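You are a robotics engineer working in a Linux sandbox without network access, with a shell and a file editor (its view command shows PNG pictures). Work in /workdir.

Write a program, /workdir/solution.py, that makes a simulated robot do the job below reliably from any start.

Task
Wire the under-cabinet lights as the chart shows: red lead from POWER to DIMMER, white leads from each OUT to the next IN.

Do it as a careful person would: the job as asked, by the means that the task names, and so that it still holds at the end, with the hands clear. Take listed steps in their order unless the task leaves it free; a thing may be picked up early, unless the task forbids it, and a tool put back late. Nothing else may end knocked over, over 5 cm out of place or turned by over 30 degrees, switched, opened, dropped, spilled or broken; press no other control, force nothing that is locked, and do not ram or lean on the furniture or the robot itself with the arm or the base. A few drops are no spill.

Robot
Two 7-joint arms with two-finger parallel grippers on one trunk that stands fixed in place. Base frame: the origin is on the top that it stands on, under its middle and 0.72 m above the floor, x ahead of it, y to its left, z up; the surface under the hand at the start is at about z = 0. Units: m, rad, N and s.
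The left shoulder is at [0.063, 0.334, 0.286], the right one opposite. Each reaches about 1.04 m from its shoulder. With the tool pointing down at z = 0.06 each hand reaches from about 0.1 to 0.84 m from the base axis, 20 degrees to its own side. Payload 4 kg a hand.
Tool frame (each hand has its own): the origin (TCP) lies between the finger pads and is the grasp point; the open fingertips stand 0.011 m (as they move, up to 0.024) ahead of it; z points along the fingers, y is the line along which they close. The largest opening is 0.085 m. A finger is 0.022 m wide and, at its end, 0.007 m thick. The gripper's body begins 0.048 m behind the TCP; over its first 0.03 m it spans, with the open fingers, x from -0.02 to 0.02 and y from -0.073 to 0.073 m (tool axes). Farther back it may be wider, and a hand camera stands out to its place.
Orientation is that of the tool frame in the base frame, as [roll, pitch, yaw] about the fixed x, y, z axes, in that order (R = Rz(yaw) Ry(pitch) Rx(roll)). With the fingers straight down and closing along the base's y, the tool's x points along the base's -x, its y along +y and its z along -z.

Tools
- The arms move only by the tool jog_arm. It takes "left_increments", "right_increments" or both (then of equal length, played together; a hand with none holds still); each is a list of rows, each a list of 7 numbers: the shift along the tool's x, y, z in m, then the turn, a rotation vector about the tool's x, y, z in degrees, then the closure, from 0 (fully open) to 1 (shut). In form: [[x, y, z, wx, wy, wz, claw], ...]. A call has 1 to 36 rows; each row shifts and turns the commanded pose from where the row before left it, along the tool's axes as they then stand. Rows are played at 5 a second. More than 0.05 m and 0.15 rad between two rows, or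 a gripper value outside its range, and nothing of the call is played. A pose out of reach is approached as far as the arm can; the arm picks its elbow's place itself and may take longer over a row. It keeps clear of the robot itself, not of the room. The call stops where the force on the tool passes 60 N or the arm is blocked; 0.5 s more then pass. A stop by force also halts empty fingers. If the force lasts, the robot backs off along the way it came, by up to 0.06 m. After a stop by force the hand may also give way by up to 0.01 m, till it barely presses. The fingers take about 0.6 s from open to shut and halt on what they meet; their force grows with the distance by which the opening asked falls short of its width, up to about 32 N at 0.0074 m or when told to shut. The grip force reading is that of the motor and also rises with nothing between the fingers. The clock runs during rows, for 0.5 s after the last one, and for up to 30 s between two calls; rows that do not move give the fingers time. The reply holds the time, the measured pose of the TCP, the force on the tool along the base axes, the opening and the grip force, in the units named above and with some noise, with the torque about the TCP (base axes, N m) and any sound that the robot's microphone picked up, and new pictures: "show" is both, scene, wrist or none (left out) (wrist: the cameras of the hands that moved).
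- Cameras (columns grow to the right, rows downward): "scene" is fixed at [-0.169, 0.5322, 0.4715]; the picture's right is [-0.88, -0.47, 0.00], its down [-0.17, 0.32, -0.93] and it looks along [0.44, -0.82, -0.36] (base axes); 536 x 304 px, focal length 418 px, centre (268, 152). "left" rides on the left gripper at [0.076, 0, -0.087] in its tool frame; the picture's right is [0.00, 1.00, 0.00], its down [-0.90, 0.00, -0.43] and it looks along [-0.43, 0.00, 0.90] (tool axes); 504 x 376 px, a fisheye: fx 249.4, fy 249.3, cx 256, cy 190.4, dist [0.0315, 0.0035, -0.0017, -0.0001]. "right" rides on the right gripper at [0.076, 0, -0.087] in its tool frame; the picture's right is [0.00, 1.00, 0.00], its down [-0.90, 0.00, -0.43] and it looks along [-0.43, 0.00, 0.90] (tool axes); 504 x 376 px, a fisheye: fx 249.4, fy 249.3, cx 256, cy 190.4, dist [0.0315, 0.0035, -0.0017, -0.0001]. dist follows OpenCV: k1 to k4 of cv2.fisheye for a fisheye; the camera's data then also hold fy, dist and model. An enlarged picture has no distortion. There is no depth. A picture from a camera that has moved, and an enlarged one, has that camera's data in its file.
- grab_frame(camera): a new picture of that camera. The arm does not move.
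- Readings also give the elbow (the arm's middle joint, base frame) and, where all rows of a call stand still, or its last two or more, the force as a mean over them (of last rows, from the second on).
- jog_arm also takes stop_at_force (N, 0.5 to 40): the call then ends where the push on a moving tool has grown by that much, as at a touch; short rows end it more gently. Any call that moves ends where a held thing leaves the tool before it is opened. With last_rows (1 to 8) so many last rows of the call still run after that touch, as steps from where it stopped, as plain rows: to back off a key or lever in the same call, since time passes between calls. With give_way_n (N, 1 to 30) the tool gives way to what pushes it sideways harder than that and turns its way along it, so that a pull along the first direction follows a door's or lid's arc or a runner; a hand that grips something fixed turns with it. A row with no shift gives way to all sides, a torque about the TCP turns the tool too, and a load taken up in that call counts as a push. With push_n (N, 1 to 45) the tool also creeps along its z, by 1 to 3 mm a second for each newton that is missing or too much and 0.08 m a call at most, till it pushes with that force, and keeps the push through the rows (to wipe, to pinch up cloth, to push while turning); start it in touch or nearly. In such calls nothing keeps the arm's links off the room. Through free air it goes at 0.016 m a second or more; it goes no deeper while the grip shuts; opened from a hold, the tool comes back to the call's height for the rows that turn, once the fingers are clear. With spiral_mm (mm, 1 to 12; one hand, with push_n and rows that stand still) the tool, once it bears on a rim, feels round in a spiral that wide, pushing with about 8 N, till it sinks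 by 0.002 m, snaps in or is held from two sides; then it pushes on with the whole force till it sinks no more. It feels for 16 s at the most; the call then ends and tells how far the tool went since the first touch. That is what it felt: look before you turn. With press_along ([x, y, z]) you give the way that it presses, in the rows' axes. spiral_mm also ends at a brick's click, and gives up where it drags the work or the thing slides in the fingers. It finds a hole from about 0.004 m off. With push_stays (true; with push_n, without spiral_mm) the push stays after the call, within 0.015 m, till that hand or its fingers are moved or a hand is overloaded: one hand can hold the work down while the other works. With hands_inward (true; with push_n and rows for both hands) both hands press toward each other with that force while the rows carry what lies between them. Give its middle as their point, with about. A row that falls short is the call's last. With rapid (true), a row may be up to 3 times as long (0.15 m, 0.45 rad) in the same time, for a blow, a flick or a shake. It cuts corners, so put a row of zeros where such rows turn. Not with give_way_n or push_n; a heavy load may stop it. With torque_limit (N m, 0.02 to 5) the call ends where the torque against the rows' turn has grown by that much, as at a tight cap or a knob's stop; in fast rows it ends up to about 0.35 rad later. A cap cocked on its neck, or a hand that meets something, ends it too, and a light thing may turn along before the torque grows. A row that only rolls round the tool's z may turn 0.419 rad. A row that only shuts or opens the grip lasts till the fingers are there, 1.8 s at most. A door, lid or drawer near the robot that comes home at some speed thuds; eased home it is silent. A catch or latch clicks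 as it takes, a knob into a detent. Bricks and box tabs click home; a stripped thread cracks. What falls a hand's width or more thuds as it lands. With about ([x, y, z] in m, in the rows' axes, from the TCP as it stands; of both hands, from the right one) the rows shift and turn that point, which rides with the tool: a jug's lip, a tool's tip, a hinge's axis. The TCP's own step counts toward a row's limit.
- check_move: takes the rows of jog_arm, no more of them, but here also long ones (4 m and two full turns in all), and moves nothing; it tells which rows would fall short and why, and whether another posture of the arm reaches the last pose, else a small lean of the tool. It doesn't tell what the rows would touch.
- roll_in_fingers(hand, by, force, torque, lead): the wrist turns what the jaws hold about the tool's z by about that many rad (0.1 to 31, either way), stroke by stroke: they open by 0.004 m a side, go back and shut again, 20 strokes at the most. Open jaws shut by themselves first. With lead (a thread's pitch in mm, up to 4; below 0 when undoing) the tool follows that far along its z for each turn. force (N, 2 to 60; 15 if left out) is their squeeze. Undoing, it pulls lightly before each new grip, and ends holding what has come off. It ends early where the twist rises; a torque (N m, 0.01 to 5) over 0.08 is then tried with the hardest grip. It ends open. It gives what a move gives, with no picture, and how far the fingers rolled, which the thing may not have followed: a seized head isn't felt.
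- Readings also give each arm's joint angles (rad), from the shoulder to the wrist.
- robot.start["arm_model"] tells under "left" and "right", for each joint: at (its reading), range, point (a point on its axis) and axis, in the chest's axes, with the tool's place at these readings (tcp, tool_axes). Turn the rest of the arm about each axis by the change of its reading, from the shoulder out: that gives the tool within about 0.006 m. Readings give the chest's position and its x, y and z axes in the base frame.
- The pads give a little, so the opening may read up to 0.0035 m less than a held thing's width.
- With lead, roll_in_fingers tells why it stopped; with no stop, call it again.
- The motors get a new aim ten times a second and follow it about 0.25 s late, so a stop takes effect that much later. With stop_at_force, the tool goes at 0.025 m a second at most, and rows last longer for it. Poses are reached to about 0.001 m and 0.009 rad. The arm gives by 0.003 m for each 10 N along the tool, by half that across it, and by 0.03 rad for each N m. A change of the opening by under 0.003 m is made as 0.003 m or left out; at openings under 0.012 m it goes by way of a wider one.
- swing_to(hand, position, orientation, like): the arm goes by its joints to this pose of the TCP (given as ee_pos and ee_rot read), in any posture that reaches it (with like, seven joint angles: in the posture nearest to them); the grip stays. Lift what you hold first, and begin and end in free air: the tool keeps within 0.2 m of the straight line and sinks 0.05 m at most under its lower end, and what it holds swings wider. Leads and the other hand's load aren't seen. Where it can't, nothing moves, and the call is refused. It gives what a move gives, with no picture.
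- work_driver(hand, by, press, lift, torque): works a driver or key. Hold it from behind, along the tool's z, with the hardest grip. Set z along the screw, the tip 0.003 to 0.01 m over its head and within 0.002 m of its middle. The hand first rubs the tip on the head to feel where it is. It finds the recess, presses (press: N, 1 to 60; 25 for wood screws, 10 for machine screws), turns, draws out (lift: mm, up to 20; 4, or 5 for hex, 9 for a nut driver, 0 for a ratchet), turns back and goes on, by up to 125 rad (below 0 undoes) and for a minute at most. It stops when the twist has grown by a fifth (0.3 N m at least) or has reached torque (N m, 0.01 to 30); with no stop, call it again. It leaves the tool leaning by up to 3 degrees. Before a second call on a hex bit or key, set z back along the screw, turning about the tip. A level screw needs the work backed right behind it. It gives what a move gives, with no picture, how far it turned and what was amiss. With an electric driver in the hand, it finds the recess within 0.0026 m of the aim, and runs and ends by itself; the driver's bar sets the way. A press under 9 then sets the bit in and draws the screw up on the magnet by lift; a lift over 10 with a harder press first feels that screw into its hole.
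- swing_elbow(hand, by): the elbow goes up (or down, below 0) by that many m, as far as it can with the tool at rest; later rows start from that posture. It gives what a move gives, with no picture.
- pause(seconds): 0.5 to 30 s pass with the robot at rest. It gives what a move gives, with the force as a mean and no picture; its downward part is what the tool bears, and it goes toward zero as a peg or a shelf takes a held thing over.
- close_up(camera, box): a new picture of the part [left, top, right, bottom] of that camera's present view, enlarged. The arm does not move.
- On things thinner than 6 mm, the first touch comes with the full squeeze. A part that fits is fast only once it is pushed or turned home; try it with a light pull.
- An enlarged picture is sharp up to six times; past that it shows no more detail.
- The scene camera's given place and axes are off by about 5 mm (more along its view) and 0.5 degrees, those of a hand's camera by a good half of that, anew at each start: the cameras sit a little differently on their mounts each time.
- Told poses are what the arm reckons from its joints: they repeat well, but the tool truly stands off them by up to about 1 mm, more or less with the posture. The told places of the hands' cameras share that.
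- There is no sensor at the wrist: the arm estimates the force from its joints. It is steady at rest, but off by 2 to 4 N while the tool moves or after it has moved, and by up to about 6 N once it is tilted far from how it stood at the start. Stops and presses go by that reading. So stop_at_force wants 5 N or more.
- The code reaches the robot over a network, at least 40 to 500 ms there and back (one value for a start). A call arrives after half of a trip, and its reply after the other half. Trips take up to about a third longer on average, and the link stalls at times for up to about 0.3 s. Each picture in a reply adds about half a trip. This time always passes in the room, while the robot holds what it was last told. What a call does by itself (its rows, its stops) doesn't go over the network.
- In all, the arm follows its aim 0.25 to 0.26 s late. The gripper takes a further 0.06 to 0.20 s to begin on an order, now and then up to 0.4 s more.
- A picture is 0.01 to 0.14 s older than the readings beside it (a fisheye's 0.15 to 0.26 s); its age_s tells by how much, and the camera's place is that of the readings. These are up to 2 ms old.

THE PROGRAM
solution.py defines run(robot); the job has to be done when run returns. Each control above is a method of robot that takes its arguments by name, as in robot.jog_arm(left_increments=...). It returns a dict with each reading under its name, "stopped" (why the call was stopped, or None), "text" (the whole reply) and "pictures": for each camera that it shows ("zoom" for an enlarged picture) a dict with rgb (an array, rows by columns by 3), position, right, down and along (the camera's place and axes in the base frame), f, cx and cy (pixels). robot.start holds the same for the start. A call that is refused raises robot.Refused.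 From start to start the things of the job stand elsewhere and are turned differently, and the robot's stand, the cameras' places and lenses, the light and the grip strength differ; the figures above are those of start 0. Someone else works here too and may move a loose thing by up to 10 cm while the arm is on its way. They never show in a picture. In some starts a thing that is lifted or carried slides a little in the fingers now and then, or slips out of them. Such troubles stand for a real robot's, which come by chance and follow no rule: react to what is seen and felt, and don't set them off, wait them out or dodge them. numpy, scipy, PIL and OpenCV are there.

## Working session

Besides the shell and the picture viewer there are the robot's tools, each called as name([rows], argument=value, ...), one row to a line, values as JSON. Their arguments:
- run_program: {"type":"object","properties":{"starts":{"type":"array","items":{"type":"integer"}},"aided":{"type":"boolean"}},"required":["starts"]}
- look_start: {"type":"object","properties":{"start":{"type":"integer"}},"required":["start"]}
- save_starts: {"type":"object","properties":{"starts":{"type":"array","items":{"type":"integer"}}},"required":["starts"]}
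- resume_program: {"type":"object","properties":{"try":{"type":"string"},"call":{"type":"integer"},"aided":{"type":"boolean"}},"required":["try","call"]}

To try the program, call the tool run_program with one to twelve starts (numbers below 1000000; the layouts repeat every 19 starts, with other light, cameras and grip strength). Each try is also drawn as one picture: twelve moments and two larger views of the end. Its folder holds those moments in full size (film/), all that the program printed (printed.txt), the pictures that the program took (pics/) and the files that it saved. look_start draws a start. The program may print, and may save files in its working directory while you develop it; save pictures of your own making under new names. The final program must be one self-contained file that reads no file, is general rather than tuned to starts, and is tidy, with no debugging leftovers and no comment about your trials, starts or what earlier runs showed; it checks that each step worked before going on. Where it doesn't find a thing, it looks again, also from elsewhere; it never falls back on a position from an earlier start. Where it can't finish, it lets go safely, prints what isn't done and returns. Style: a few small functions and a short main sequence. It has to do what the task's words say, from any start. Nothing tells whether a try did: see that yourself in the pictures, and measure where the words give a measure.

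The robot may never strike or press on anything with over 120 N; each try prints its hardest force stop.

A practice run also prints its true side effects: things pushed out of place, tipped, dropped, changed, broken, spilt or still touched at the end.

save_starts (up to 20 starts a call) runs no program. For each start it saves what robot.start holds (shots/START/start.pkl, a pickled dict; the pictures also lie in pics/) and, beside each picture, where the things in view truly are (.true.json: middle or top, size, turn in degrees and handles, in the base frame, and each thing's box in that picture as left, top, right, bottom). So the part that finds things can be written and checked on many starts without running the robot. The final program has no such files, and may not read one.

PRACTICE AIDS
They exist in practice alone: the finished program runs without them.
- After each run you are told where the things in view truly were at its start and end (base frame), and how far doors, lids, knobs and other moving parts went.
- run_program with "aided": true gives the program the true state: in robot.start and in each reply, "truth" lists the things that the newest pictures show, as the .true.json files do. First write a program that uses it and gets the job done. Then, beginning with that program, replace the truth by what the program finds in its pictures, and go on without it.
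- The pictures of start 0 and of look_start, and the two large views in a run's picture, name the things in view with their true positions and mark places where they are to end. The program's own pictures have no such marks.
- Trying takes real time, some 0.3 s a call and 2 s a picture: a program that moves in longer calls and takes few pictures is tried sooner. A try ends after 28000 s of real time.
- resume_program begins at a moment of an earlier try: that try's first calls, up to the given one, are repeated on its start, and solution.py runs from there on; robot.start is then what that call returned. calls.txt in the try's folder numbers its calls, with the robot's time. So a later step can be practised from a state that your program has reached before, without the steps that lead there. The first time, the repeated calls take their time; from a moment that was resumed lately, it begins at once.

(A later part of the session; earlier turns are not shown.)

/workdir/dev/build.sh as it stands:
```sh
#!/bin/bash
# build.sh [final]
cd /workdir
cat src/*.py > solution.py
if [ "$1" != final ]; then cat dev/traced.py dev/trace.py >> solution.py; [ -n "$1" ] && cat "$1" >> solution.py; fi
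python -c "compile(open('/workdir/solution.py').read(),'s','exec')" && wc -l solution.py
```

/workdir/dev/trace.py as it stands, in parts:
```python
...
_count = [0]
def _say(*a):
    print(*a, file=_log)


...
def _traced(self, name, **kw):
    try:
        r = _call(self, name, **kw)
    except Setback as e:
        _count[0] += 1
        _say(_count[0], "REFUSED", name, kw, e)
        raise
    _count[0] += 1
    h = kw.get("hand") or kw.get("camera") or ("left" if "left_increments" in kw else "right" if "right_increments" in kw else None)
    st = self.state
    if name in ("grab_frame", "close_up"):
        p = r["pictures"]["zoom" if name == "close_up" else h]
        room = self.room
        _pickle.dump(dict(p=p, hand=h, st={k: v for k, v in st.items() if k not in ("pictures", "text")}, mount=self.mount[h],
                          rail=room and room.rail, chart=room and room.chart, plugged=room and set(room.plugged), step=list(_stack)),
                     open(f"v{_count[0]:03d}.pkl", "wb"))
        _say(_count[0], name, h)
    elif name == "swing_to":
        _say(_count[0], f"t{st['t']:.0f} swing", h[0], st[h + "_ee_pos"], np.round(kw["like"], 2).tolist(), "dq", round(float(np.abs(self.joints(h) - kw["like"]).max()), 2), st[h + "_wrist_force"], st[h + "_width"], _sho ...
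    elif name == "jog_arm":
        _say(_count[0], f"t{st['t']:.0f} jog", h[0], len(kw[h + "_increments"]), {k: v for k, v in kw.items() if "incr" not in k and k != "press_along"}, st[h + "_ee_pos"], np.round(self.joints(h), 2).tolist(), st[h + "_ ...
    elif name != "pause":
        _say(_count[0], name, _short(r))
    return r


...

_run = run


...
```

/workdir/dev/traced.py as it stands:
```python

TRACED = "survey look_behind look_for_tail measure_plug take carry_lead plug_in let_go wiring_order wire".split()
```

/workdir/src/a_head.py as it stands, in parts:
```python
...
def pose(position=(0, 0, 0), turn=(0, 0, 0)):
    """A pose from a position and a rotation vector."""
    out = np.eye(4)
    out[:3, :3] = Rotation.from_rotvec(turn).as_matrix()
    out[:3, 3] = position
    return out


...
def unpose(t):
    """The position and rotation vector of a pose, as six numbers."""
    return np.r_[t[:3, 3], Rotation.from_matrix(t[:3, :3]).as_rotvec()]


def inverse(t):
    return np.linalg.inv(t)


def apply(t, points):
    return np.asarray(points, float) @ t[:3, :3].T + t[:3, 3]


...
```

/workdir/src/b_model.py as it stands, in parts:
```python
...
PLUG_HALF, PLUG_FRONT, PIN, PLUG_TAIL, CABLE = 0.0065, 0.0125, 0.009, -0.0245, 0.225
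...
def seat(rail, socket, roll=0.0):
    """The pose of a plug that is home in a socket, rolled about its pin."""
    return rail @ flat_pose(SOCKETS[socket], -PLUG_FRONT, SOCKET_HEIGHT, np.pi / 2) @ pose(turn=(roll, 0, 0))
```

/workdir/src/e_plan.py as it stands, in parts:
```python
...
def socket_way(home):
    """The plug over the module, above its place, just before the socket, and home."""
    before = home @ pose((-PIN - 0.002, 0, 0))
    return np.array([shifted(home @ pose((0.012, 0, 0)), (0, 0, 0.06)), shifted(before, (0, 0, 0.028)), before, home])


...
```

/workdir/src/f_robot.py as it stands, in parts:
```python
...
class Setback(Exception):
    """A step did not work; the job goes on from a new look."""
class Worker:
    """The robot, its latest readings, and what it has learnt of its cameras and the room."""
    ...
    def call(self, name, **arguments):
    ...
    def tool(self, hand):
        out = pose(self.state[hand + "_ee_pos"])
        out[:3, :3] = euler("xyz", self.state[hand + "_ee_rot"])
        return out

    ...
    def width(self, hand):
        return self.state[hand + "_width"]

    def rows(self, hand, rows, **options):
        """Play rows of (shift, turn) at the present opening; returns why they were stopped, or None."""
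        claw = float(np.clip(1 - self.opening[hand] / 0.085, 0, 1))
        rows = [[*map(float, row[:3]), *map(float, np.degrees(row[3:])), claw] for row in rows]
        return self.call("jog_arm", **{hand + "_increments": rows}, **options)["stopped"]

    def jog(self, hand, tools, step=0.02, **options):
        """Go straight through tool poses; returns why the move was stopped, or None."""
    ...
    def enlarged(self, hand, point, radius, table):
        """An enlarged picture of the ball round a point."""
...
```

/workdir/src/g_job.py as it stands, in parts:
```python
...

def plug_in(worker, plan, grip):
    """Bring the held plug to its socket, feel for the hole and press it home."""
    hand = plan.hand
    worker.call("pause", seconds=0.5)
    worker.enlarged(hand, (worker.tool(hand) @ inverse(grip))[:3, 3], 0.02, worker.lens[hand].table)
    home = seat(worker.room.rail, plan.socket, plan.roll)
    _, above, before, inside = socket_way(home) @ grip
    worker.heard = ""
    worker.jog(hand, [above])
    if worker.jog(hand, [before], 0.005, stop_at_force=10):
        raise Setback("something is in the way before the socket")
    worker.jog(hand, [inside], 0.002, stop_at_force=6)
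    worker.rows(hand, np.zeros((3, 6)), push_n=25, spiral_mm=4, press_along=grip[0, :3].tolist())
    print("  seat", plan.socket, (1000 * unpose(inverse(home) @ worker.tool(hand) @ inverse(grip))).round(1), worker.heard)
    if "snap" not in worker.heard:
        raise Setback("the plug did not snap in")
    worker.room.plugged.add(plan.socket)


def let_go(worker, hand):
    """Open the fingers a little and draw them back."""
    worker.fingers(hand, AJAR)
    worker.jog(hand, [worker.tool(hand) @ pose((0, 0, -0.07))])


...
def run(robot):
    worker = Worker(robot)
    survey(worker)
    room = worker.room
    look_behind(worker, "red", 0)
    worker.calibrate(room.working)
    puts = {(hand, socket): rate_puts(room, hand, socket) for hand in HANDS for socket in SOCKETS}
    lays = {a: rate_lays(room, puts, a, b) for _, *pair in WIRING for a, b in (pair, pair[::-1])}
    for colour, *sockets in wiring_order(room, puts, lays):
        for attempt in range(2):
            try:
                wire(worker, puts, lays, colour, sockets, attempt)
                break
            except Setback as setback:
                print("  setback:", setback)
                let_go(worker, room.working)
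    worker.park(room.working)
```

run_program(starts=[12])

```text
start 12: the program ran to its end; ended at 398 s after 206 calls; force stops 0; side effects: none; picture: runs/015_start12/film.png
truly, at the start (base frame, m): red lead middle [0.754, 0.005, 0.003]; red plug middle [0.622, 0.017, 0.007], turned 54.0 degrees; red plug middle [0.885, -0.006, 0.007], turned 70.0 degrees; white lead middle [0.29, 0.045, 0.005]; white plug middle [0.163, 0.06, 0.007], turned -26.0 degrees; white plug middle [0.418, 0.019, 0.007], turned 0.0 degrees; white lead middle [0.318, 0.043, 0.003]; white plug middle [0.191, 0.005, 0.007], turned -156.0 degrees; white plug middle [0.448, 0.07, 0.007], turned -156.0 degrees; white lead middle [0.71, 0.112, 0.003]; white plug middle [0.58, 0.134, 0.007], turned 59.0 degrees; white plug middle [0.84, 0.091, 0.007], turned 42.0 degrees; wiring chart middle [0.68, 0.28, 0.133], turned 4.0 degrees
truly, at the end (base frame, m): red lead middle [0.345, -0.184, 0.014]; red plug middle [0.296, -0.112, 0.026], turned -101.0 degrees; red plug middle [0.382, -0.116, 0.026], turned 89.0 degrees; white lead middle [0.561, -0.257, 0.005]; white plug middle [0.57, -0.131, 0.022], turned 88.0 degrees; white plug middle [0.598, -0.373, 0.007], turned 22.0 degrees; white lead middle [0.481, -0.193, 0.015]; white plug middle [0.516, -0.126, 0.026], turned -102.0 degrees; white plug middle [0.435, -0.119, 0.026], turned 106.0 degrees; white lead middle [0.554, -0.26, 0.011]; white plug middle [0.57, -0.135, 0.036], turned 98.0 degrees; white plug middle [0.557, -0.387, 0.007], turned 23.0 degrees
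  seat POWER OUT [-0.7 -0.5 -0.7  7.3 49.   0. ] heard: snap
  seat DIMMER IN [-0.4 -0.4 -0.1  2.  73.   0.6] heard: snap
  seat DIMMER OUT [ -0.9  -0.3   0.2  -0.6  76.  -11.2] heard: snap
  seat 1 IN [ -4.    0.2   1.4   9.4 100.9 -26.5] 
  setback: the plug did not snap in
  setback: no hand can take the loose end where it lies
  seat 1 OUT [ -5.9  -0.    2.2  13.7 100.9 -25.9] 
  setback: the plug did not snap in
  setback: something is in the way before the socket
  setback: no white plug is to be seen that a hand can take there
  setback: no white plug is to be seen that a hand can take there
END t 397.6 calls 206 plugged 3
```

View /workdir/runs/015_start12/film.png

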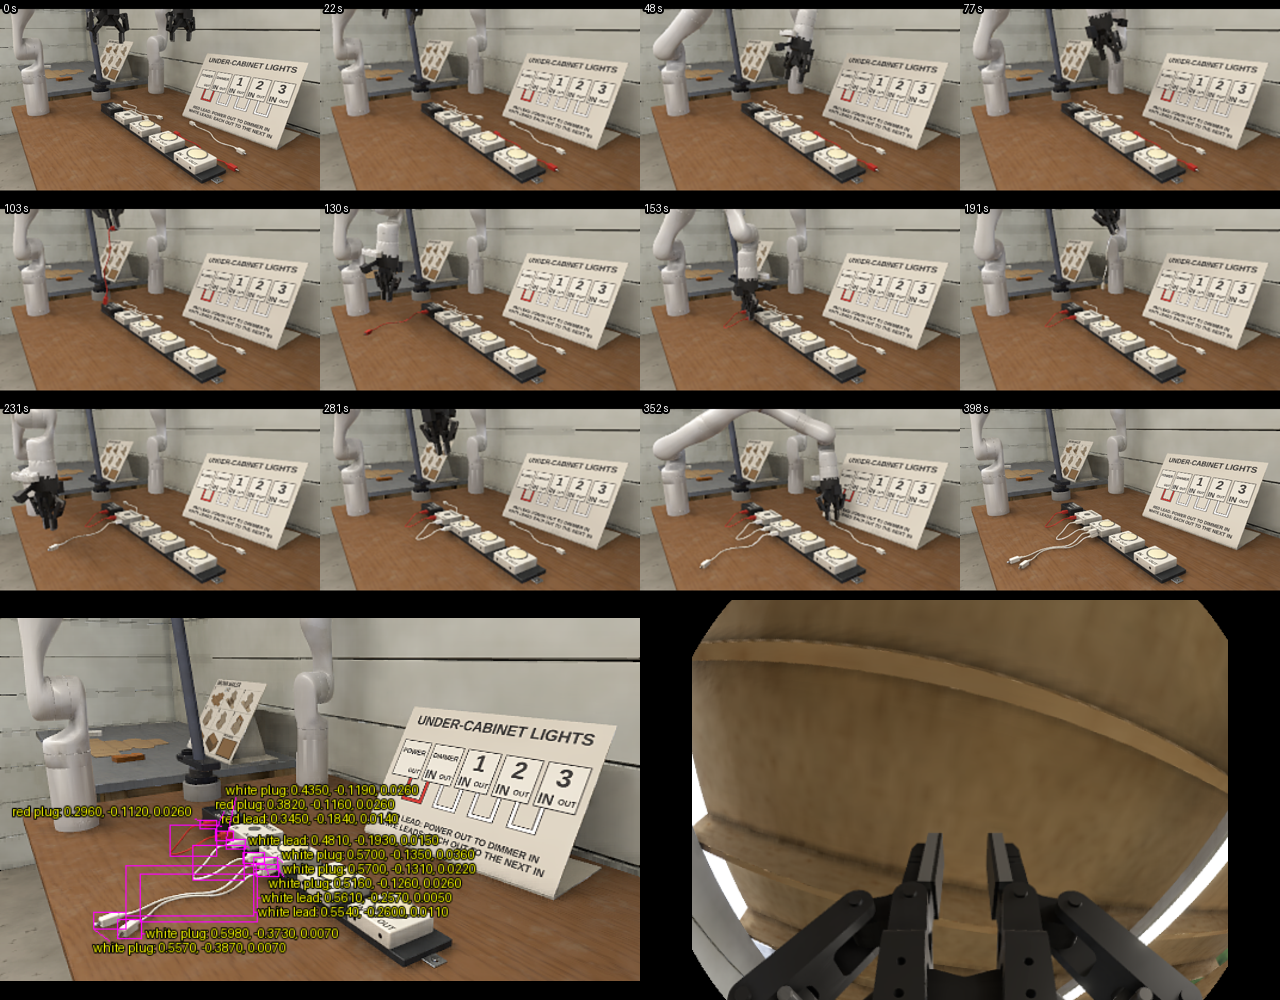

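```bash
cd /workdir && cut -c1-330 runs/015_start12/log.txt | grep -v "swing\|grab_frame" | sed -n 1,140p
```

```text
>> survey
1 t1 jog l 2 {} [0.4083, 0.2113, 0.3799] [-0.25, 0.18, -0.7, 1.47, 0.12, 1.53, 2.69] [0.5, 0.5, -2.9] 0.0852 
2 t2 jog r 2 {} [0.4367, -0.1412, 0.3809] [-0.01, 0.33, -0.69, 1.3, 0.2, 1.58, 2.49] [-0.1, -0.2, -0.1] 0.0852 
<< survey None cpu 0.6
>> look_behind red 0
<< look_behind [[0.83 (u0.4700 v0.1230 z0.0065 h0)] [0.82 (u0.2050 v0.1280 z0.0065 h180)]] cpu 2.0
   fit modules 0.9 [0.5, -7.4, 1.7, -3.2, 0.8, 22.7]
   adjust [ 0.4073 -0.105   0.    ] -2.7 [[0.0, 0.0, 0.0, -0.0, -0.0, 0.0], [-0.3, -0.0, 1.3, 0.6, -0.5, 0.1]] resid [[0.0, -0.1, 0.2, -2.7, 0.2, -0.0]]
   fit modules 0.84 [1.5, -0.3, -0.2, -1.3, -1.0, -0.3]
   adjust [ 0.4082 -0.1045  0.    ] -2.7 [[0.0, -0.0, -0.0, 0.0, 0.0, -0.0], [-0.8, -0.8, 1.0, 0.6, -1.1, 0.0]] resid [[-0.0, -0.1, 0.3, -2.1, 0.2, 0.1], [0.0, -0.0, -0.1, -1.2, -0.4, -0.2]]
   fit modules 0.89 [0.2, 0.3, -0.5, -5.5, -7.8, -0.8]
   adjust [ 0.4083 -0.1043  0.    ] -2.71 [[-0.0, 0.0, -0.0, 0.0, -0.0, -0.0], [-1.0, -0.4, 1.2, 3.7, -0.6, 0.8]] resid [[0.1, -0.1, -0.2, -2.8, -2.9, 0.4], [-0.2, -0.0, -0.4, 1.9, -1.0, 0.1], [-0.1, 0.0, -0.4, -4.9, -4.6, -0.5]]
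>> wiring_order
<< wiring_order [[red POWER OUT DIMMER IN] [white DIMMER OUT 1 IN] [white 1 OUT 2 IN] [white 2 OUT 3 IN]] cpu 0.0
>> wire red 0
>> look_behind red 0
<< look_behind [[0.78 (u0.2070 v0.1310 z0.0065 h180)] [0.78 (u0.4710 v0.1200 z0.0065 h-7)]] cpu 2.0
>> take [1.3 right POWER OUT side-1 lean0 roll0 plug(u0.2070 v0.1310 z0.0065 h180)] red
38 t90 jog r 2 {} [0.6228, 0.0167, 0.0949] [0.56, 1.03, 0.01, 0.84, -0.01, 1.26, -0.59] [-0.9, 1.0, 0.0] 0.0321 
>> measure_plug right red
41 close_up right
   fit plug 0.88 [-3.0, 0.3, 0.0, -0.2, 0.0, -44.5]
<< measure_plug (u0.2070 v0.1307 z0.0065 h177) cpu 0.1
42 t94 jog r 4 {} [0.6243, 0.0164, 0.0409] [0.55, 1.1, 0.02, 0.88, -0.02, 1.16, -0.63] [0.1, 1.2, 0.8] 0.0321 
43 t95 jog r 4 {'stop_at_force': 10} [0.623, 0.0163, 0.0245] [0.56, 1.12, 0.02, 0.9, -0.02, 1.13, -0.63] [0.0, 1.4, 0.1] 0.0321 
44 t96 jog r 2 {} [0.6228, 0.0163, 0.0252] [0.56, 1.11, 0.02, 0.92, -0.02, 1.11, -0.63] [-0.2, 1.3, 0.0] 0.0129 
45 close_up right
46 t98 jog r 3 {} [0.6227, 0.0161, 0.0849] [0.56, 1.04, 0.02, 0.87, -0.02, 1.23, -0.63] [-0.1, 0.3, 0.0] 0.0129 
<< take [-0.0016  0.      0.0187 -0.0033 -3.1386  0.0025] cpu 0.2
>> carry_lead [1.3 right POWER OUT side-1 lean0 roll0 plug(u0.2070 v0.1310 z0.0065 h180)]
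<< carry_lead None cpu 0.0
>> plug_in [1.3 right POWER OUT side-1 lean0 roll0 plug(u0.2070 v0.1310 z0.0065 h180)]
54 close_up right
55 t113 jog r 2 {} [0.2942, -0.1231, 0.0732] [0.75, 0.44, 0.03, 2.26, -0.01, 0.44, -2.34] [-0.2, 1.4, -0.3] 0.0129 
56 t115 jog r 6 {'stop_at_force': 10} [0.2942, -0.1242, 0.0448] [0.74, 0.52, 0.02, 2.29, -0.02, 0.33, -2.32] [-0.4, 1.2, -0.4] 0.0129 
57 t116 jog r 6 {'stop_at_force': 6} [0.2948, -0.1223, 0.0435] [0.74, 0.52, 0.02, 2.28, -0.02, 0.33, -2.32] [1.0, 1.2, -3.3] 0.0129 stopped in row 4 (right hand): the force on the tool changed by as much as was asked; the commanded pose now lies on the row's line, as far along as the tool got
58 t120 jog r 3 {'push_n': 25, 'spiral_mm': 4} [0.2954, -0.1128, 0.0441] [0.83, 0.54, 0.07, 2.22, -0.02, 0.42, -2.37] [0.9, 0.1, -0.5] 0.0129 the right tool went since the first touch: [0.0006, 0.0074, 0.0004] | heard: snap | stopped in row 3 (right hand): it sank and bears again, or is held from two sides; the commanded pose is
<< plug_in None cpu 0.0
>> let_go right
59 t121 jog r 2 {} [0.2954, -0.1128, 0.0441] [0.83, 0.54, 0.07, 2.22, -0.02, 0.42, -2.37] [0.0, 0.7, -0.1] 0.0219 
60 t123 jog r 4 {} [0.2959, -0.1098, 0.1144] [0.86, 0.37, 0.1, 2.15, -0.0, 0.67, -2.38] [-0.8, 1.4, -0.7] 0.0219 
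<< let_go None cpu 0.0
>> look_for_tail red POWER OUT 0
<< look_for_tail (u-0.0630 v-0.2480 z0.0065 h-52) cpu 0.7
>> take [0.6 right DIMMER IN side1 lean0 roll0 plug(u-0.0630 v-0.2480 z0.0065 h-52)] red
66 t134 jog r 2 {} [0.3325, -0.3476, 0.0946] [-0.08, 0.32, -0.01, 2.36, 0.0, 0.47, -0.9] [-0.5, 0.5, -0.4] 0.0321 
>> measure_plug right red
69 close_up right
   fit plug 0.84 [2.7, -0.4, -0.0, 0.9, -0.1, 62.8]
<< measure_plug (u-0.0607 v-0.2524 z0.0065 h-49) cpu 0.1
70 t137 jog r 3 {} [0.3342, -0.3522, 0.0411] [-0.09, 0.5, -0.01, 2.41, 0.03, 0.24, -0.85] [0.5, -0.4, 0.9] 0.0321 
71 t139 jog r 4 {'stop_at_force': 10} [0.335, -0.3515, 0.0251] [-0.08, 0.55, -0.0, 2.42, 0.03, 0.17, -0.85] [0.8, 1.8, 1.5] 0.0321 
72 t140 jog r 2 {} [0.3349, -0.3516, 0.025] [-0.09, 0.55, -0.01, 2.41, 0.03, 0.18, -0.84] [0.7, 1.6, 1.5] 0.0129 
73 close_up right
74 t142 jog r 3 {} [0.3336, -0.3516, 0.0851] [-0.11, 0.35, -0.03, 2.37, 0.01, 0.42, -0.83] [-0.3, 0.6, -0.2] 0.0129 
<< take [-0.0021  0.      0.0185  3.138  -0.0002 -0.0063] cpu 0.2
>> plug_in [0.6 right DIMMER IN side1 lean0 roll0 plug(u-0.0630 v-0.2480 z0.0065 h-52)]
78 close_up right
79 t151 jog r 2 {} [0.3797, -0.1282, 0.0726] [0.53, 0.53, -0.04, 2.05, 0.04, 0.56, 0.93] [-0.1, 0.5, -0.2] 0.0132 
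80 t153 jog r 6 {'stop_at_force': 10} [0.3806, -0.1285, 0.0443] [0.55, 0.6, -0.02, 2.08, 0.05, 0.47, 0.91] [-1.3, 1.3, 0.5] 0.0132 
81 t155 jog r 6 {'stop_at_force': 6} [0.3806, -0.1246, 0.0438] [0.56, 0.6, -0.02, 2.07, 0.05, 0.47, 0.9] [-0.5, 1.4, -0.7] 0.0129 stopped in row 6 (right hand): the force on the tool changed by as much as was asked; the commanded pose now lies on the row's line, as far along as the tool got
82 t162 jog r 3 {'push_n': 25, 'spiral_mm': 4} [0.3812, -0.1167, 0.0445] [0.65, 0.62, 0.03, 2.01, 0.09, 0.56, 0.82] [-1.5, 0.0, 0.0] 0.0129 the right tool went since the first touch: [0.0006, 0.0077, 0.0005] | heard: snap | stopped in row 3 (right hand): it sank and bears again, or is held from two sides; the commanded pose is n
<< plug_in None cpu 0.0
>> let_go right
83 t163 jog r 2 {} [0.3812, -0.1168, 0.0444] [0.65, 0.62, 0.02, 2.01, 0.09, 0.56, 0.82] [-1.2, 0.5, 0.0] 0.0219 
84 t165 jog r 4 {} [0.3818, -0.1109, 0.115] [0.65, 0.48, 0.0, 1.94, 0.08, 0.77, 0.82] [-1.0, 0.5, -0.5] 0.0219 
<< let_go None cpu 0.0
<< wire None cpu 4.1
>> wire white 0
>> look_behind white 0
<< look_behind [[0.98 (u0.1580 v0.2450 z0.0065 h172)] [0.98 (u0.0300 v0.1740 z0.0065 h0)] [0.97 (u0.0030 v0.1230 z0.0065 h-7)] [0.97 (u-0.2590 v0.1510 z0.0065 h-173)] [0.93 (u-0.2290 v0.0970 z0.0065 h-165)] [0.92 (u0.4230 v0.2150 z0.0065 h-7)]] cpu 1.9
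>> take [0.9 right DIMMER OUT side1 lean0 roll0 plug(u0.0300 v0.1740 z0.0065 h0)] white
90 t181 jog r 2 {} [0.4447, 0.0681, 0.0952] [0.8, 0.78, 0.01, 1.4, -0.01, 0.96, -0.84] [-0.2, 0.1, 0.3] 0.0321 
>> measure_plug right white
93 close_up right
   fit plug 0.81 [2.5, 0.8, 0.0, -2.4, -0.0, 99.5]
<< measure_plug (u0.0305 v0.1748 z0.0065 h6) cpu 0.1
94 t184 jog r 4 {} [0.445, 0.0693, 0.0406] [0.79, 0.86, -0.02, 1.43, 0.02, 0.84, -0.76] [0.0, 0.3, 1.0] 0.0321 
95 t186 jog r 4 {'stop_at_force': 10} [0.4452, 0.0685, 0.0249] [0.8, 0.89, -0.01, 1.44, 0.02, 0.81, -0.77] [-1.1, 0.0, 0.3] 0.0321 
96 t187 jog r 2 {} [0.4451, 0.0684, 0.0249] [0.8, 0.89, -0.01, 1.44, 0.02, 0.81, -0.77] [-1.1, -0.2, 0.5] 0.0129 
97 close_up right
98 t189 jog r 3 {} [0.4447, 0.0683, 0.0859] [0.79, 0.79, -0.02, 1.41, 0.01, 0.93, -0.76] [0.1, 0.8, 0.5] 0.0129 
<< take [-0.002   0.      0.0184  3.136  -0.0003  0.0047] cpu 0.2
>> carry_lead [0.9 right DIMMER OUT side1 lean0 roll0 plug(u0.0300 v0.1740 z0.0065 h0)]
<< carry_lead None cpu 0.0
>> plug_in [0.9 right DIMMER OUT side1 lean0 roll0 plug(u0.0300 v0.1740 z0.0065 h0)]
106 close_up right
107 t207 jog r 2 {} [0.4334, -0.1311, 0.0724] [0.46, 0.59, -0.03, 1.91, 0.02, 0.63, 1.02] [-2.1, 0.5, 0.6] 0.0129 
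108 t209 jog r 6 {'stop_at_force': 10} [0.4347, -0.1312, 0.0442] [0.46, 0.65, -0.03, 1.93, 0.03, 0.56, 1.01] [-0.6, 0.9, 0.3] 0.0129 
109 t211 jog r 6 {'stop_at_force': 6} [0.4347, -0.1263, 0.0434] [0.48, 0.66, -0.02, 1.92, 0.03, 0.56, 0.99] [-0.4, -0.1, 0.0] 0.0129 stopped in row 6 (right hand): the force on the tool changed by as much as was asked; the commanded pose now lies on the row's line, as far along as the tool got
110 t219 jog r 3 {'push_n': 25, 'spiral_mm': 4} [0.4349, -0.1196, 0.0447] [0.57, 0.68, 0.03, 1.87, 0.08, 0.63, 0.9] [-0.8, -0.1, 0.0] 0.0132 the right tool went since the first touch: [0.0003, 0.0063, 0.001] | heard: snap | stopped in row 3 (right hand): it sank and bears again, or is held from two sides; the commanded pose is n
<< plug_in None cpu 0.0
>> let_go right
111 t220 jog r 2 {} [0.435, -0.1196, 0.0447] [0.57, 0.68, 0.03, 1.87, 0.08, 0.63, 0.9] [-0.6, 0.3, 0.6] 0.0219 
112 t222 jog r 4 {} [0.4343, -0.1151, 0.1145] [0.57, 0.55, 0.01, 1.8, 0.08, 0.83, 0.9] [-0.9, 0.0, -0.5] 0.0219 
<< let_go None cpu 0.0
>> look_for_tail white DIMMER OUT 0
<< look_for_tail (u0.0800 v-0.2650 z0.0065 h-60) cpu 0.7
>> take [0.6 right 1 IN side1 lean0 roll0 plug(u0.0800 v-0.2650 z0.0065 h-60)] white
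117 t232 jog r 2 {} [0.4747, -0.3708, 0.0948] [-0.08, 0.54, 0.03, 1.91, -0.02, 0.69, -0.97] [-1.5, 1.7, -0.1] 0.0321 
>> measure_plug right white
120 close_up right
   fit plug 0.88 [-1.4, -1.2, 0.0, -0.1, -0.0, -2.1]
<< measure_plug (u0.0782 v-0.2614 z0.0065 h-60) cpu 0.1
121 t236 jog r 4 {} [0.4731, -0.3673, 0.0404] [-0.07, 0.65, 0.03, 1.96, -0.04, 0.54, -0.97] [-1.0, 0.8, 0.2] 0.0321 
122 t237 jog r 4 {'stop_at_force': 10} [0.4729, -0.3673, 0.0255] [-0.07, 0.68, 0.03, 1.96, -0.04, 0.49, -0.96] [-0.9, 1.3, 0.2] 0.0321 
123 t238 jog r 2 {} [0.4728, -0.3674, 0.0253] [-0.07, 0.68, 0.03, 1.96, -0.04, 0.49, -0.96] [-1.0, 1.3, 0.3] 0.0129 
124 close_up right
125 t240 jog r 3 {} [0.4731, -0.367, 0.0857] [-0.06, 0.55, 0.04, 1.93, -0.04, 0.66, -0.97] [-0.2, 0.6, -1.4] 0.0129 
<< take [-0.0021  0.      0.0188 -3.1412 -0.001   0.    ] cpu 0.1
>> plug_in [0.6 right 1 IN side1 lean0 roll0 plug(u0.0800 v-0.2650 z0.0065 h-60)]
128 close_up right
129 t249 jog r 2 {} [0.5145, -0.1348, 0.0727] [0.38, 0.71, -0.03, 1.66, 0.02, 0.78, 1.11] [-0.2, 0.4, -0.5] 0.0132 
130 t251 jog r 6 {'stop_at_force': 10} [0.5154, -0.1348, 0.045] [0.39, 0.76, -0.02, 1.66, 0.02, 0.73, 1.1] [-0.8, -0.3, -0.8] 0.0132 
131 t253 jog r 6 {'stop_at_force': 6} [0.5156, -0.1305, 0.0445] [0.4, 0.76, -0.02, 1.66, 0.03, 0.72, 1.08] [0.2, -0.6, -0.7] 0.0129 stopped in row 6 (right hand): the force on the tool changed by as much as was asked; the commanded pose now lies on the row's line, as far along as the tool got
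132 t266 jog r 3 {'push_n': 25, 'spiral_mm': 4} [0.5154, -0.1261, 0.0464] [0.49, 0.79, 0.03, 1.59, 0.08, 0.83, 0.98] [-0.5, 0.7, -1.5] 0.0129 the right tool went since the first touch: [0.0, 0.0041, 0.0019] | stopped in row 3 (right hand): it sank and bears again, or is held from two sides; the commanded pose is now the measured
!! plug_in the plug did not snap in
!! wire the plug did not snap in
>> let_go right
133 t267 jog r 2 {} [0.5154, -0.1262, 0.0464] [0.49, 0.79, 0.03, 1.59, 0.08, 0.82, 0.98] [-0.7, 1.0, -1.4] 0.0219 
134 t268 jog r 4 {} [0.5166, -0.1187, 0.1162] [0.49, 0.69, 0.02, 1.52, 0.08, 1.0, 0.98] [-0.8, 0.5, -0.1] 0.0219 
<< let_go None cpu 0.0
>> wire white 1
>> look_for_tail white DIMMER OUT 1
<< look_for_tail (u0.1180 v-0.0110 z0.0065 h-82) cpu 0.7
!! wire no hand can take the loose end where it lies
>> let_go right
139 t277 jog r 2 {} [0.4688, -0.2726, 0.2039] [-0.22, 0.4, -0.48, 1.76, 0.21, 1.03, 2.35] [-0.8, -0.2, 0.7] 0.0219 
140 t279 jog r 4 {} [0.4684, -0.2733, 0.2744] [-0.24, 0.32, -0.51, 1.62, 0.16, 1.23, 2.4] [-0.9, 1.9, 0.1] 0.0219 
<< let_go None cpu 0.0
>> wire white 0
>> look_behind white 0
<< look_behind [[0.98 (u0.1570 v0.2450 z0.0065 h172)] [0.97 (u-0.2540 v0.1510 z0.0065 h180)] [0.97 (u0.0070 v0.1230 z0.0065 h-15)] [0.91 (u0.4230 v0.2150 z0.0065 h-7)]] cpu 1.9
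>> take [0.9 right 1 OUT side1 lean0 roll0 plug(u-0.2540 v0.1510 z0.0065 h180)] white
147 t294 jog r 2 {} [0.1634, 0.0584, 0.0949] [1.33, 0.52, 0.03, 1.96, -0.03, 0.66, 1.82] [-1.1, 0.9, 0.4] 0.0321 
>> measure_plug right white
150 close_up right
   fit plug 0.82 [1.1, -0.2, 0.1, 1.0, 0.0, 46.1]
<< measure_plug (u-0.2501 v0.1512 z0.0065 h-177) cpu 0.1
151 t297 jog r 4 {} [0.1677, 0.0576, 0.0406] [1.31, 0.64, 0.01, 1.99, -0.0, 0.52, 1.84] [-1.3, 0.8, 1.1] 0.0321 
```

```bash
cd /workdir && sed -n '128,134p' runs/015_start12/calls.txt | cut -c1-200; cat > dev/x2.py <<'E'

def run(robot):
    w = Worker.__new__(Worker); w.robot=robot; w.state=robot.start; w.opening={"right":0,"left":0.085}; w.heard=""; w.room=None
    h="right"; T0=w.tool(h)
    def rep(tag):
        d=unpose(inverse(T0)@w.tool(h))
        print(tag,(1000*d).round(1), (T0[:3,:3].T@w.state[h+"_wrist_force"]).round(1), (T0[:3,:3].T@w.state[h+"_torque"]).round(2), w.width(h), w.heard)
    rep("0")
    for k in range(16):
        st=w.rows(h,[[0.0015,0,0,0,0,0],[0]*6,[0]*6,[0]*6])
        rep(k)
        if st or "snap" in w.heard: print(st); break
E
dev/build.sh dev/x2.py
```

```text
128 247.9 s close_up
129 249.0 s jog_arm
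130 250.9 s jog_arm
131 252.9 s jog_arm
132 265.5 s jog_arm
133 266.8 s jog_arm
134 268.2 s jog_arm
1186 solution.py
```

resume_program(try="015_start12", call=130)

```text
start 12: the program ran to its end; ended at 270 s after 13 calls; force stops 0; side effects: undercab white2 lead a is still touched; picture: runs/016_start12/film.png
truly, at the start (base frame, m): red lead middle [0.754, 0.005, 0.003]; red plug middle [0.622, 0.017, 0.007], turned 54.0 degrees; red plug middle [0.885, -0.006, 0.007], turned 70.0 degrees; white lead middle [0.29, 0.045, 0.005]; white plug middle [0.163, 0.06, 0.007], turned -26.0 degrees; white plug middle [0.418, 0.019, 0.007], turned 0.0 degrees; white lead middle [0.318, 0.043, 0.003]; white plug middle [0.191, 0.005, 0.007], turned -156.0 degrees; white plug middle [0.448, 0.07, 0.007], turned -156.0 degrees; white lead middle [0.71, 0.112, 0.003]; white plug middle [0.58, 0.134, 0.007], turned 59.0 degrees; white plug middle [0.84, 0.091, 0.007], turned 42.0 degrees; wiring chart middle [0.68, 0.28, 0.133], turned 4.0 degrees
truly, at the end (base frame, m): red lead middle [0.345, -0.184, 0.014]; red plug middle [0.296, -0.112, 0.026], turned -101.0 degrees; red plug middle [0.382, -0.116, 0.026], turned 89.0 degrees; white lead middle [0.294, 0.046, 0.003]; white plug middle [0.165, 0.059, 0.007], turned 41.0 degrees; white plug middle [0.423, 0.019, 0.007], turned 30.0 degrees; white lead middle [0.481, -0.192, 0.014]; white plug middle [0.516, -0.124, 0.026], turned -97.0 degrees; white plug middle [0.435, -0.119, 0.026], turned 105.0 degrees; white lead middle [0.71, 0.112, 0.003]; white plug middle [0.58, 0.134, 0.007], turned 59.0 degrees; white plug middle [0.84, 0.091, 0.007], turned 42.0 degrees; wiring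 chart middle [0.68, 0.28, 0.133], turned 4.0 degrees
0 [ 0.  0.  0.  0.  0. -0.] [-0.3 -0.8  0.8] [-0.05 -0.17 -0.13] 0.0132 
0 [ 1.2  0.7  0.5 -5.  -2.   1. ] [-0.8  2.2  1.9] [ 0.18  0.06 -0.09] 0.0132 
1 [ 2.5  0.1  0.5 -3.  -4.   1. ] [-1.6  0.9  4. ] [-0.09 -0.17  0.07] 0.0129 
2 [ 3.   0.1  0.6 -3.  -4.   1. ] [-2.8  1.   3.7] [-0.08 -0.17  0.09] 0.0129 
3 [ 3.7 -0.1  0.6 -3.  -6.   3. ] [-3.7  1.4  3.8] [-0.08 -0.27  0.09] 0.0129 
4 [ 4.2  0.   0.4 -1.  -7.   3. ] [-5.2  0.4  3.1] [-0.1  -0.24  0.05] 0.0129 
5 [ 5.   0.1  0.4 -1.  -9.   2. ] [-7.   0.6  2.9] [-0.08 -0.22  0.05] 0.0129 
6 [  5.1   0.1   0.4  -1.  -11.    5. ] [-7.8  0.5  2.7] [-0.08 -0.23  0.04] 0.0129 
7 [  5.6   0.2   0.4  -1.  -11.    5. ] [-9.6  0.2  0.8] [-0.07 -0.22  0.01] 0.0129 
8 [  6.1   0.3   0.4   1.  -13.    5.1] [-11.6  -1.1   0.2] [-0.06 -0.17 -0.01] 0.0129 
9 [  6.5   0.1   0.2   1.  -14.    5.1] [-13.1  -1.4  -0.2] [-0.1  -0.22 -0.03] 0.0129 
10 [  6.8   0.2   0.2   3.  -16.    4.1] [-14.6  -2.5  -0.7] [-0.05 -0.21 -0.07] 0.0129 
11 [  7.2   0.5   0.5   3.1 -18.    6.1] [-16.3  -2.3  -1.2] [-0.02 -0.24 -0.05] 0.0129 
12 [  9.8   0.3   0.5   1.1 -16.    6.1] [-14.7  -1.5  -0.7] [-0.   -0.3   0.01] 0.0129 heard: snap
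None
```

```bash
cd /workdir && cat > dev/x2.py <<'E'

def run(robot):
    w = Worker.__new__(Worker); w.robot=robot; w.state=robot.start; w.opening={"right":0,"left":0.085}; w.heard=""; w.room=None; w.mount={"right":np.eye(4)}
    h="right"; T0=w.tool(h)
    def rep(tag):
        d=unpose(inverse(T0)@w.tool(h))
        print(tag,(1000*d).round(1), (T0[:3,:3].T@w.state[h+"_wrist_force"]).round(1), w.width(h), w.heard)
    w.call("close_up",camera=h,box=[206,170,306,270])
    st=w.rows(h,[[0.0015,0,0,0,0,0]]*10); rep(st)
    for k in range(12):
        st=w.rows(h,[[0.002,0,0,0,0,0]])
        rep(k)
        if st: print(st); break
    w.call("close_up",camera=h,box=[206,170,306,270])
    st=w.rows(h,[[-0.003,0,0,0,0,0]]*9); rep(st)
    st=w.rows(h,[[-0.002,0,0,0,0,0]]*2); rep(st)
    st=w.rows(h,[[-0.002,0,0,0,0,0]]*2); rep(st)
    w.call("close_up",camera=h,box=[206,170,306,270])
E
dev/build.sh dev/x2.py
```

```text
1192 solution.py
```

resume_program(try="015_start12", call=130)

```text
start 12: the program ran to its end; ended at 269 s after 19 calls; force stops 0; side effects: undercab white2 lead a is still touched; picture: runs/017_start12/film.png
truly, at the start (base frame, m): red lead middle [0.754, 0.005, 0.003]; red plug middle [0.622, 0.017, 0.007], turned 54.0 degrees; red plug middle [0.885, -0.006, 0.007], turned 70.0 degrees; white lead middle [0.29, 0.045, 0.005]; white plug middle [0.163, 0.06, 0.007], turned -26.0 degrees; white plug middle [0.418, 0.019, 0.007], turned 0.0 degrees; white lead middle [0.318, 0.043, 0.003]; white plug middle [0.191, 0.005, 0.007], turned -156.0 degrees; white plug middle [0.448, 0.07, 0.007], turned -156.0 degrees; white lead middle [0.71, 0.112, 0.003]; white plug middle [0.58, 0.134, 0.007], turned 59.0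 degrees; white plug middle [0.84, 0.091, 0.007], turned 42.0 degrees; wiring chart middle [0.68, 0.28, 0.133], turned 4.0 degrees
truly, at the end (base frame, m): red lead middle [0.345, -0.184, 0.014]; red plug middle [0.296, -0.112, 0.026], turned -101.0 degrees; red plug middle [0.382, -0.116, 0.026], turned 89.0 degrees; white lead middle [0.294, 0.046, 0.003]; white plug middle [0.423, 0.019, 0.007], turned 30.0 degrees; white lead middle [0.482, -0.191, 0.012]; white plug middle [0.517, -0.122, 0.024], turned 80.0 degrees; white plug middle [0.435, -0.119, 0.026], turned 105.0 degrees; white lead middle [0.71, 0.112, 0.003]; white plug middle [0.58, 0.134, 0.007], turned 59.0 degrees; white plug middle [0.84, 0.091, 0.007], turned 42.0 degrees; wiring chart middle [0.68, 0.28, 0.133], turned 4.0 degrees
None [  6.4  -0.    0.1  -0.9 -13.    8.1] [-12.8  -2.1  -1.3] 0.0129 
0 [  7.    0.2   0.3   0.1 -14.    8.1] [-15.3  -3.5  -2.2] 0.0129 
1 [  8.8  -0.    0.3   1.1 -15.9  10.1] [-15.2  -3.4  -1.7] 0.0129 
2 [ 10.7  -0.    0.2   1.1 -15.9  10.1] [-14.9  -3.4  -1.7] 0.0129 heard: snap
3 [ 10.8  -0.    0.2   1.1 -15.9  10.1] [-18.   -3.8  -2.8] 0.0129 heard: snap
4 [ 10.9   0.1   0.2   2.1 -18.    8.1] [-20.1  -3.3  -3.1] 0.0129 heard: snap
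5 [ 11.    0.2   0.2   3.1 -20.    8.1] [-23.   -3.9  -3.9] 0.0132 heard: snap
6 [ 11.1   0.2   0.2   6.2 -24.9  10.2] [-25.6  -4.5  -4.8] 0.0132 heard: snap
7 [ 11.6   0.3   0.5   6.2 -25.9  10.2] [-27.2  -4.3  -4.9] 0.0132 heard: snap
8 [ 12.4   0.3   1.1   8.2 -29.9  13.3] [-28.7  -4.7  -4.3] 0.0132 heard: snap
9 [ 12.9   0.2   1.4   7.3 -34.9  13.3] [-31.   -4.7  -4.6] 0.0132 heard: snap
10 [ 13.1   0.2   1.5   9.3 -38.9  13.4] [-32.1  -6.1  -5.1] 0.0132 heard: snap
11 [ 14.1   0.3   1.6   8.3 -43.9  13.4] [-33.6  -4.6  -4.6] 0.0132 heard: snap
None [13.4  0.2  2.4 -3.  -2.   3. ] [1.9 0.  6.9] 0.0132 heard: snap
None [13.3  0.1  2.5 -6.2  6.   1. ] [7.8 1.7 8.5] 0.0129 heard: snap
None [13.1  0.1  2.6 -8.2 11.  -2. ] [12.6  2.8  9.9] 0.0129 heard: snap
```

```bash
cd /workdir && python - <<'E'
p='src/g_job.py'
s=open(p).read()
a=s.index("def plug_in("); b=s.index("def let_go(")
s=s[:a]+'''def press(worker, hand, grip, home):
    """Push the held plug on step by step until it has snapped in or sticks; returns how far it is from home."""
    def short():
        return -(inverse(home) @ worker.tool(hand) @ inverse(grip))[0, 3]

    step = np.r_[0.0015 * grip[0, :3], 0, 0, 0]
    first, steps = short(), 0
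    while steps < 36:
        snapped = "snap" in worker.heard
        count = 1 if snapped else 2 if steps else 6
        worker.rows(hand, [step] * count)
        steps += count
        push = -home[:3, 0] @ worker.state[hand + "_wrist_force"]
        if snapped or short() < -0.003 or push > (13 if short() > PIN - 0.0012 else 40):
            break
    left = short()
    worker.rows(hand, [-step * (steps - (first - left) / 0.0015) / 4] * 4)
    return left


def plug_in(worker, plan, grip):
    """Bring the held plug to its socket and press it home; where the pin meets the rim, feel for the hole."""
    hand = plan.hand
    worker.call("pause", seconds=0.5)
    worker.enlarged(hand, (worker.tool(hand) @ inverse(grip))[:3, 3], 0.02, worker.lens[hand].table)
    home = seat(worker.room.rail, plan.socket, plan.roll)
    _, above, before, _ = socket_way(home) @ grip
    worker.heard = ""
    worker.jog(hand, [above])
    if worker.jog(hand, [before], 0.005, stop_at_force=10):
        raise Setback("something is in the way before the socket")
    worker.jog(hand, [before])
    if press(worker, hand, grip, home) > PIN - 0.0012:
        worker.rows(hand, np.zeros((3, 6)), push_n=9, spiral_mm=5, press_along=grip[0, :3].tolist())
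        felt = home.copy()
        felt[:3, 3] = apply(worker.tool(hand) @ inverse(grip), (PLUG_FRONT + PIN, 0, 0))
        worker.jog(hand, [felt @ pose((-PLUG_FRONT - PIN, 0, 0)) @ grip])
        press(worker, hand, grip, home)
    if "snap" not in worker.heard:
        raise Setback("the plug did not snap in")
    worker.room.plugged.add(plan.socket)


'''+s[b:]
s=s.replace('''                print("  setback:", setback)
                let_go(worker, room.working)
''','''                print("  setback:", setback)
                let_go(worker, room.working)
        else:
            break
''')
open(p,'w').write(s)
p='dev/trace.py'
s=open(p).read()
s=s.replace('''_run = run
''','''_press = press


def press(worker, hand, grip, home):
    curve, rows = [], worker.rows

    def spy(*a, **k):
        out = rows(*a, **k)
        d = 1000 * unpose(inverse(home) @ worker.tool(hand) @ inverse(grip))
        curve.append((d, home[:3, :3].T @ worker.state[hand + "_wrist_force"], "snap" in worker.heard))
        return out
    _say("   press from", (1000 * unpose(inverse(home) @ worker.tool(hand) @ inverse(grip))).round(1))
    worker.rows = spy
    _quiet[0] = True
    try:
        return _press(worker, hand, grip, home)
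    finally:
        _quiet[0] = False
        del worker.rows
        _say("   press", _count[0], " ".join(f"{d[0]:.1f}:{-f[0]:.0f}{'*' * s}" for d, f, s in curve), "end", curve[-1][0].round(1), curve[-1][1].round(1))


_quiet = [False]
_run = run
''')
s=s.replace('''    elif name == "jog_arm":
''','''    elif _quiet[0]:
        pass
    elif name == "jog_arm":
''')
open(p,'w').write(s)
E
dev/build.sh
```

```text
1225 solution.py
```

run_program(starts=[12,0,1,5])

```text
start 12: the program ran to its end; ended at 464 s after 284 calls; force stops 0; side effects: none; picture: runs/018_start12/film.png
truly, at the start (base frame, m): red lead middle [0.754, 0.005, 0.003]; red plug middle [0.622, 0.017, 0.007], turned 54.0 degrees; red plug middle [0.885, -0.006, 0.007], turned 70.0 degrees; white lead middle [0.29, 0.045, 0.005]; white plug middle [0.163, 0.06, 0.007], turned -26.0 degrees; white plug middle [0.418, 0.019, 0.007], turned 0.0 degrees; white lead middle [0.318, 0.043, 0.003]; white plug middle [0.191, 0.005, 0.007], turned -156.0 degrees; white plug middle [0.448, 0.07, 0.007], turned -156.0 degrees; white lead middle [0.71, 0.112, 0.003]; white plug middle [0.58, 0.134, 0.007], turned 59.0 degrees; white plug middle [0.84, 0.091, 0.007], turned 42.0 degrees; wiring chart middle [0.68, 0.28, 0.133], turned 4.0 degrees
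truly, at the end (base frame, m): red lead middle [0.345, -0.184, 0.013]; red plug middle [0.296, -0.112, 0.025], turned 174.0 degrees; red plug middle [0.382, -0.116, 0.025], turned 60.0 degrees; white lead middle [0.615, -0.197, 0.014]; white plug middle [0.57, -0.125, 0.025], turned -50.0 degrees; white plug middle [0.651, -0.129, 0.026], turned 93.0 degrees; white lead middle [0.482, -0.191, 0.014]; white plug middle [0.516, -0.122, 0.026], turned -88.0 degrees; white plug middle [0.436, -0.119, 0.025], turned 132.0 degrees; white lead middle [0.753, -0.203, 0.013]; white plug middle [0.705, -0.131, 0.025], turned -7.0 degrees; white plug middle [0.786, -0.134, 0.025], turned 178.0 degrees
END t 463.8 calls 284 plugged 8

start 0: the program ran to its end; ended at 182 s after 104 calls; force stops 0; side effects: none; picture: runs/018_start0/film.png
truly, at the start (base frame, m): red lead middle [0.319, -0.402, 0.003]; red plug middle [0.299, -0.272, 0.007], turned -22.0 degrees; red plug middle [0.339, -0.532, 0.007], turned -6.0 degrees; white lead middle [0.238, 0.029, 0.003]; white plug middle [0.212, 0.158, 0.007], turned -10.0 degrees; white plug middle [0.264, -0.101, 0.007], turned -27.0 degrees; white lead middle [0.336, -0.031, 0.003]; white plug middle [0.343, 0.1, 0.007], turned -25.0 degrees; white plug middle [0.329, -0.163, 0.007], turned -42.0 degrees; white lead middle [0.372, -0.357, 0.003]; white plug middle [0.343, -0.228, 0.007], turned -9.0 degrees; white plug middle [0.401, -0.485, 0.007], turned -26.0 degrees; wiring chart middle [0.509, -0.156, 0.133], turned -95.0 degrees
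truly, at the end (base frame, m): red lead middle [-0.015, -0.077, 0.007]; red plug middle [-0.136, -0.128, 0.007], turned 138.0 degrees; red plug middle [0.109, -0.042, 0.024], turned -172.0 degrees; white lead middle [0.238, 0.029, 0.003]; white plug middle [0.212, 0.158, 0.007], turned -10.0 degrees; white plug middle [0.264, -0.101, 0.007], turned -27.0 degrees; white lead middle [0.336, -0.031, 0.003]; white plug middle [0.343, 0.1, 0.007], turned -25.0 degrees; white plug middle [0.329, -0.163, 0.007], turned -42.0 degrees; white lead middle [0.372, -0.357, 0.003]; white plug middle [0.343, -0.228, 0.007], turned -9.0 degrees; white plug middle [0.401, -0.485, 0.007], turned -26.0 degrees
  setback: no free way for the right arm
  setback: no free way for the right arm
Traceback (most recent call last):
  File "solution.py", line 1221, in run
    _run(robot)
    ~~~~^^^^^^^
  File "solution.py", line 1076, in run
    worker.park(room.working)
    ~~~~~~~~~~~^^^^^^^^^^^^^^
  File "solution.py", line 765, in park
    self.move(hand, [np.r_[PARKED[:6], 0.5 * self.joints(hand)[6]]])
    ~~~~~~~~~^^^^^^^^^^^^^^^^^^^^^^^^^^^^^^^^^^^^^^^^^^^^^^^^^^^^^^^
  File "solution.py", line 762, in move
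    raise Setback(f"no free way for the {hand} arm")
<run_path>.Setback: no free way for the right arm

END t 182.0 calls 104 plugged 1

start 1: the program ran to its end; ended at 464 s after 284 calls; force stops 0; side effects: undercab white1 lead is still touched; picture: runs/018_start1/film.png
truly, at the start (base frame, m): red lead middle [0.292, -0.383, 0.003]; red plug middle [0.286, -0.251, 0.007], turned -29.0 degrees; red plug middle [0.297, -0.514, 0.007], turned -13.0 degrees; white lead middle [0.292, -0.034, 0.003]; white plug middle [0.295, 0.098, 0.007], turned -23.0 degrees; white plug middle [0.289, -0.166, 0.007], turned -40.0 degrees; white lead middle [0.393, -0.109, 0.003]; white plug middle [0.392, 0.023, 0.007], turned -21.0 degrees; white plug middle [0.395, -0.24, 0.007], turned -38.0 degrees; white lead middle [0.344, -0.326, 0.003]; white plug middle [0.34, -0.195, 0.007], turned -20.0 degrees; white plug middle [0.349, -0.458, 0.007], turned -37.0 degrees; wiring chart middle [0.553, -0.201, 0.133], turned -80.0 degrees
truly, at the end (base frame, m): red lead middle [0.081, -0.026, 0.013]; red plug middle [0.149, 0.03, 0.025], turned -117.0 degrees; red plug middle [0.15, -0.056, 0.025], turned -135.0 degrees; white lead middle [0.097, -0.275, 0.04]; white plug middle [0.155, -0.326, 0.025], turned -88.0 degrees; white plug middle [0.154, -0.245, 0.025], turned 96.0 degrees; white lead middle [0.084, -0.165, 0.013]; white plug middle [0.153, -0.191, 0.025], turned -142.0 degrees; white plug middle [0.151, -0.11, 0.025], turned 90.0 degrees; white lead middle [0.031, -0.413, 0.006]; white plug middle [0.147, -0.379, 0.024], turned 81.0 degrees; white plug middle [-0.029, -0.512, 0.007], turned 13.0 degrees
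  setback: something is in the way before the socket
  setback: no white plug is to be seen that a hand can take there
END t 463.8 calls 284 plugged 6

start 5: the program ran to its end; ended at 523 s after 291 calls; force stops 0; side effects: none; picture: runs/018_start5/film.png
truly, at the start (base frame, m): red lead middle [0.477, -0.15, 0.003]; red plug middle [0.609, -0.151, 0.007], turned -121.0 degrees; red plug middle [0.346, -0.149, 0.007], turned -105.0 degrees; white lead middle [0.736, -0.023, 0.003]; white plug middle [0.868, -0.031, 0.007], turned -115.0 degrees; white plug middle [0.605, -0.016, 0.007], turned -132.0 degrees; white lead middle [0.83, -0.048, 0.003]; white plug middle [0.961, -0.035, 0.007], turned -106.0 degrees; white plug middle [0.699, -0.061, 0.007], turned -123.0 degrees; white lead middle [0.399, -0.101, 0.003]; white plug middle [0.529, -0.084, 0.007], turned -104.0 degrees; white plug middle [0.268, -0.119, 0.007], turned -121.0 degrees; wiring chart middle [0.473, -0.306, 0.133], turned 176.0 degrees
truly, at the end (base frame, m): red lead middle [0.76, 0.165, 0.011]; red plug middle [0.811, 0.116, 0.026], turned 7.0 degrees; red plug middle [0.726, 0.116, 0.025], turned 174.0 degrees; white lead middle [0.485, 0.184, 0.014]; white plug middle [0.537, 0.114, 0.026], turned 87.0 degrees; white plug middle [0.456, 0.114, 0.025], turned -169.0 degrees; white lead middle [0.349, 0.183, 0.014]; white plug middle [0.401, 0.113, 0.025], turned 119.0 degrees; white plug middle [0.32, 0.113, 0.025], turned -106.0 degrees; white lead middle [0.617, 0.182, 0.014]; white plug middle [0.59, 0.115, 0.025], turned 70.0 degrees; white plug middle [0.671, 0.115, 0.026], turned -86.0 degrees
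  setback: the loose end of the lead in DIMMER IN is not to be seen
END t 523.2 calls 291 plugged 8
```

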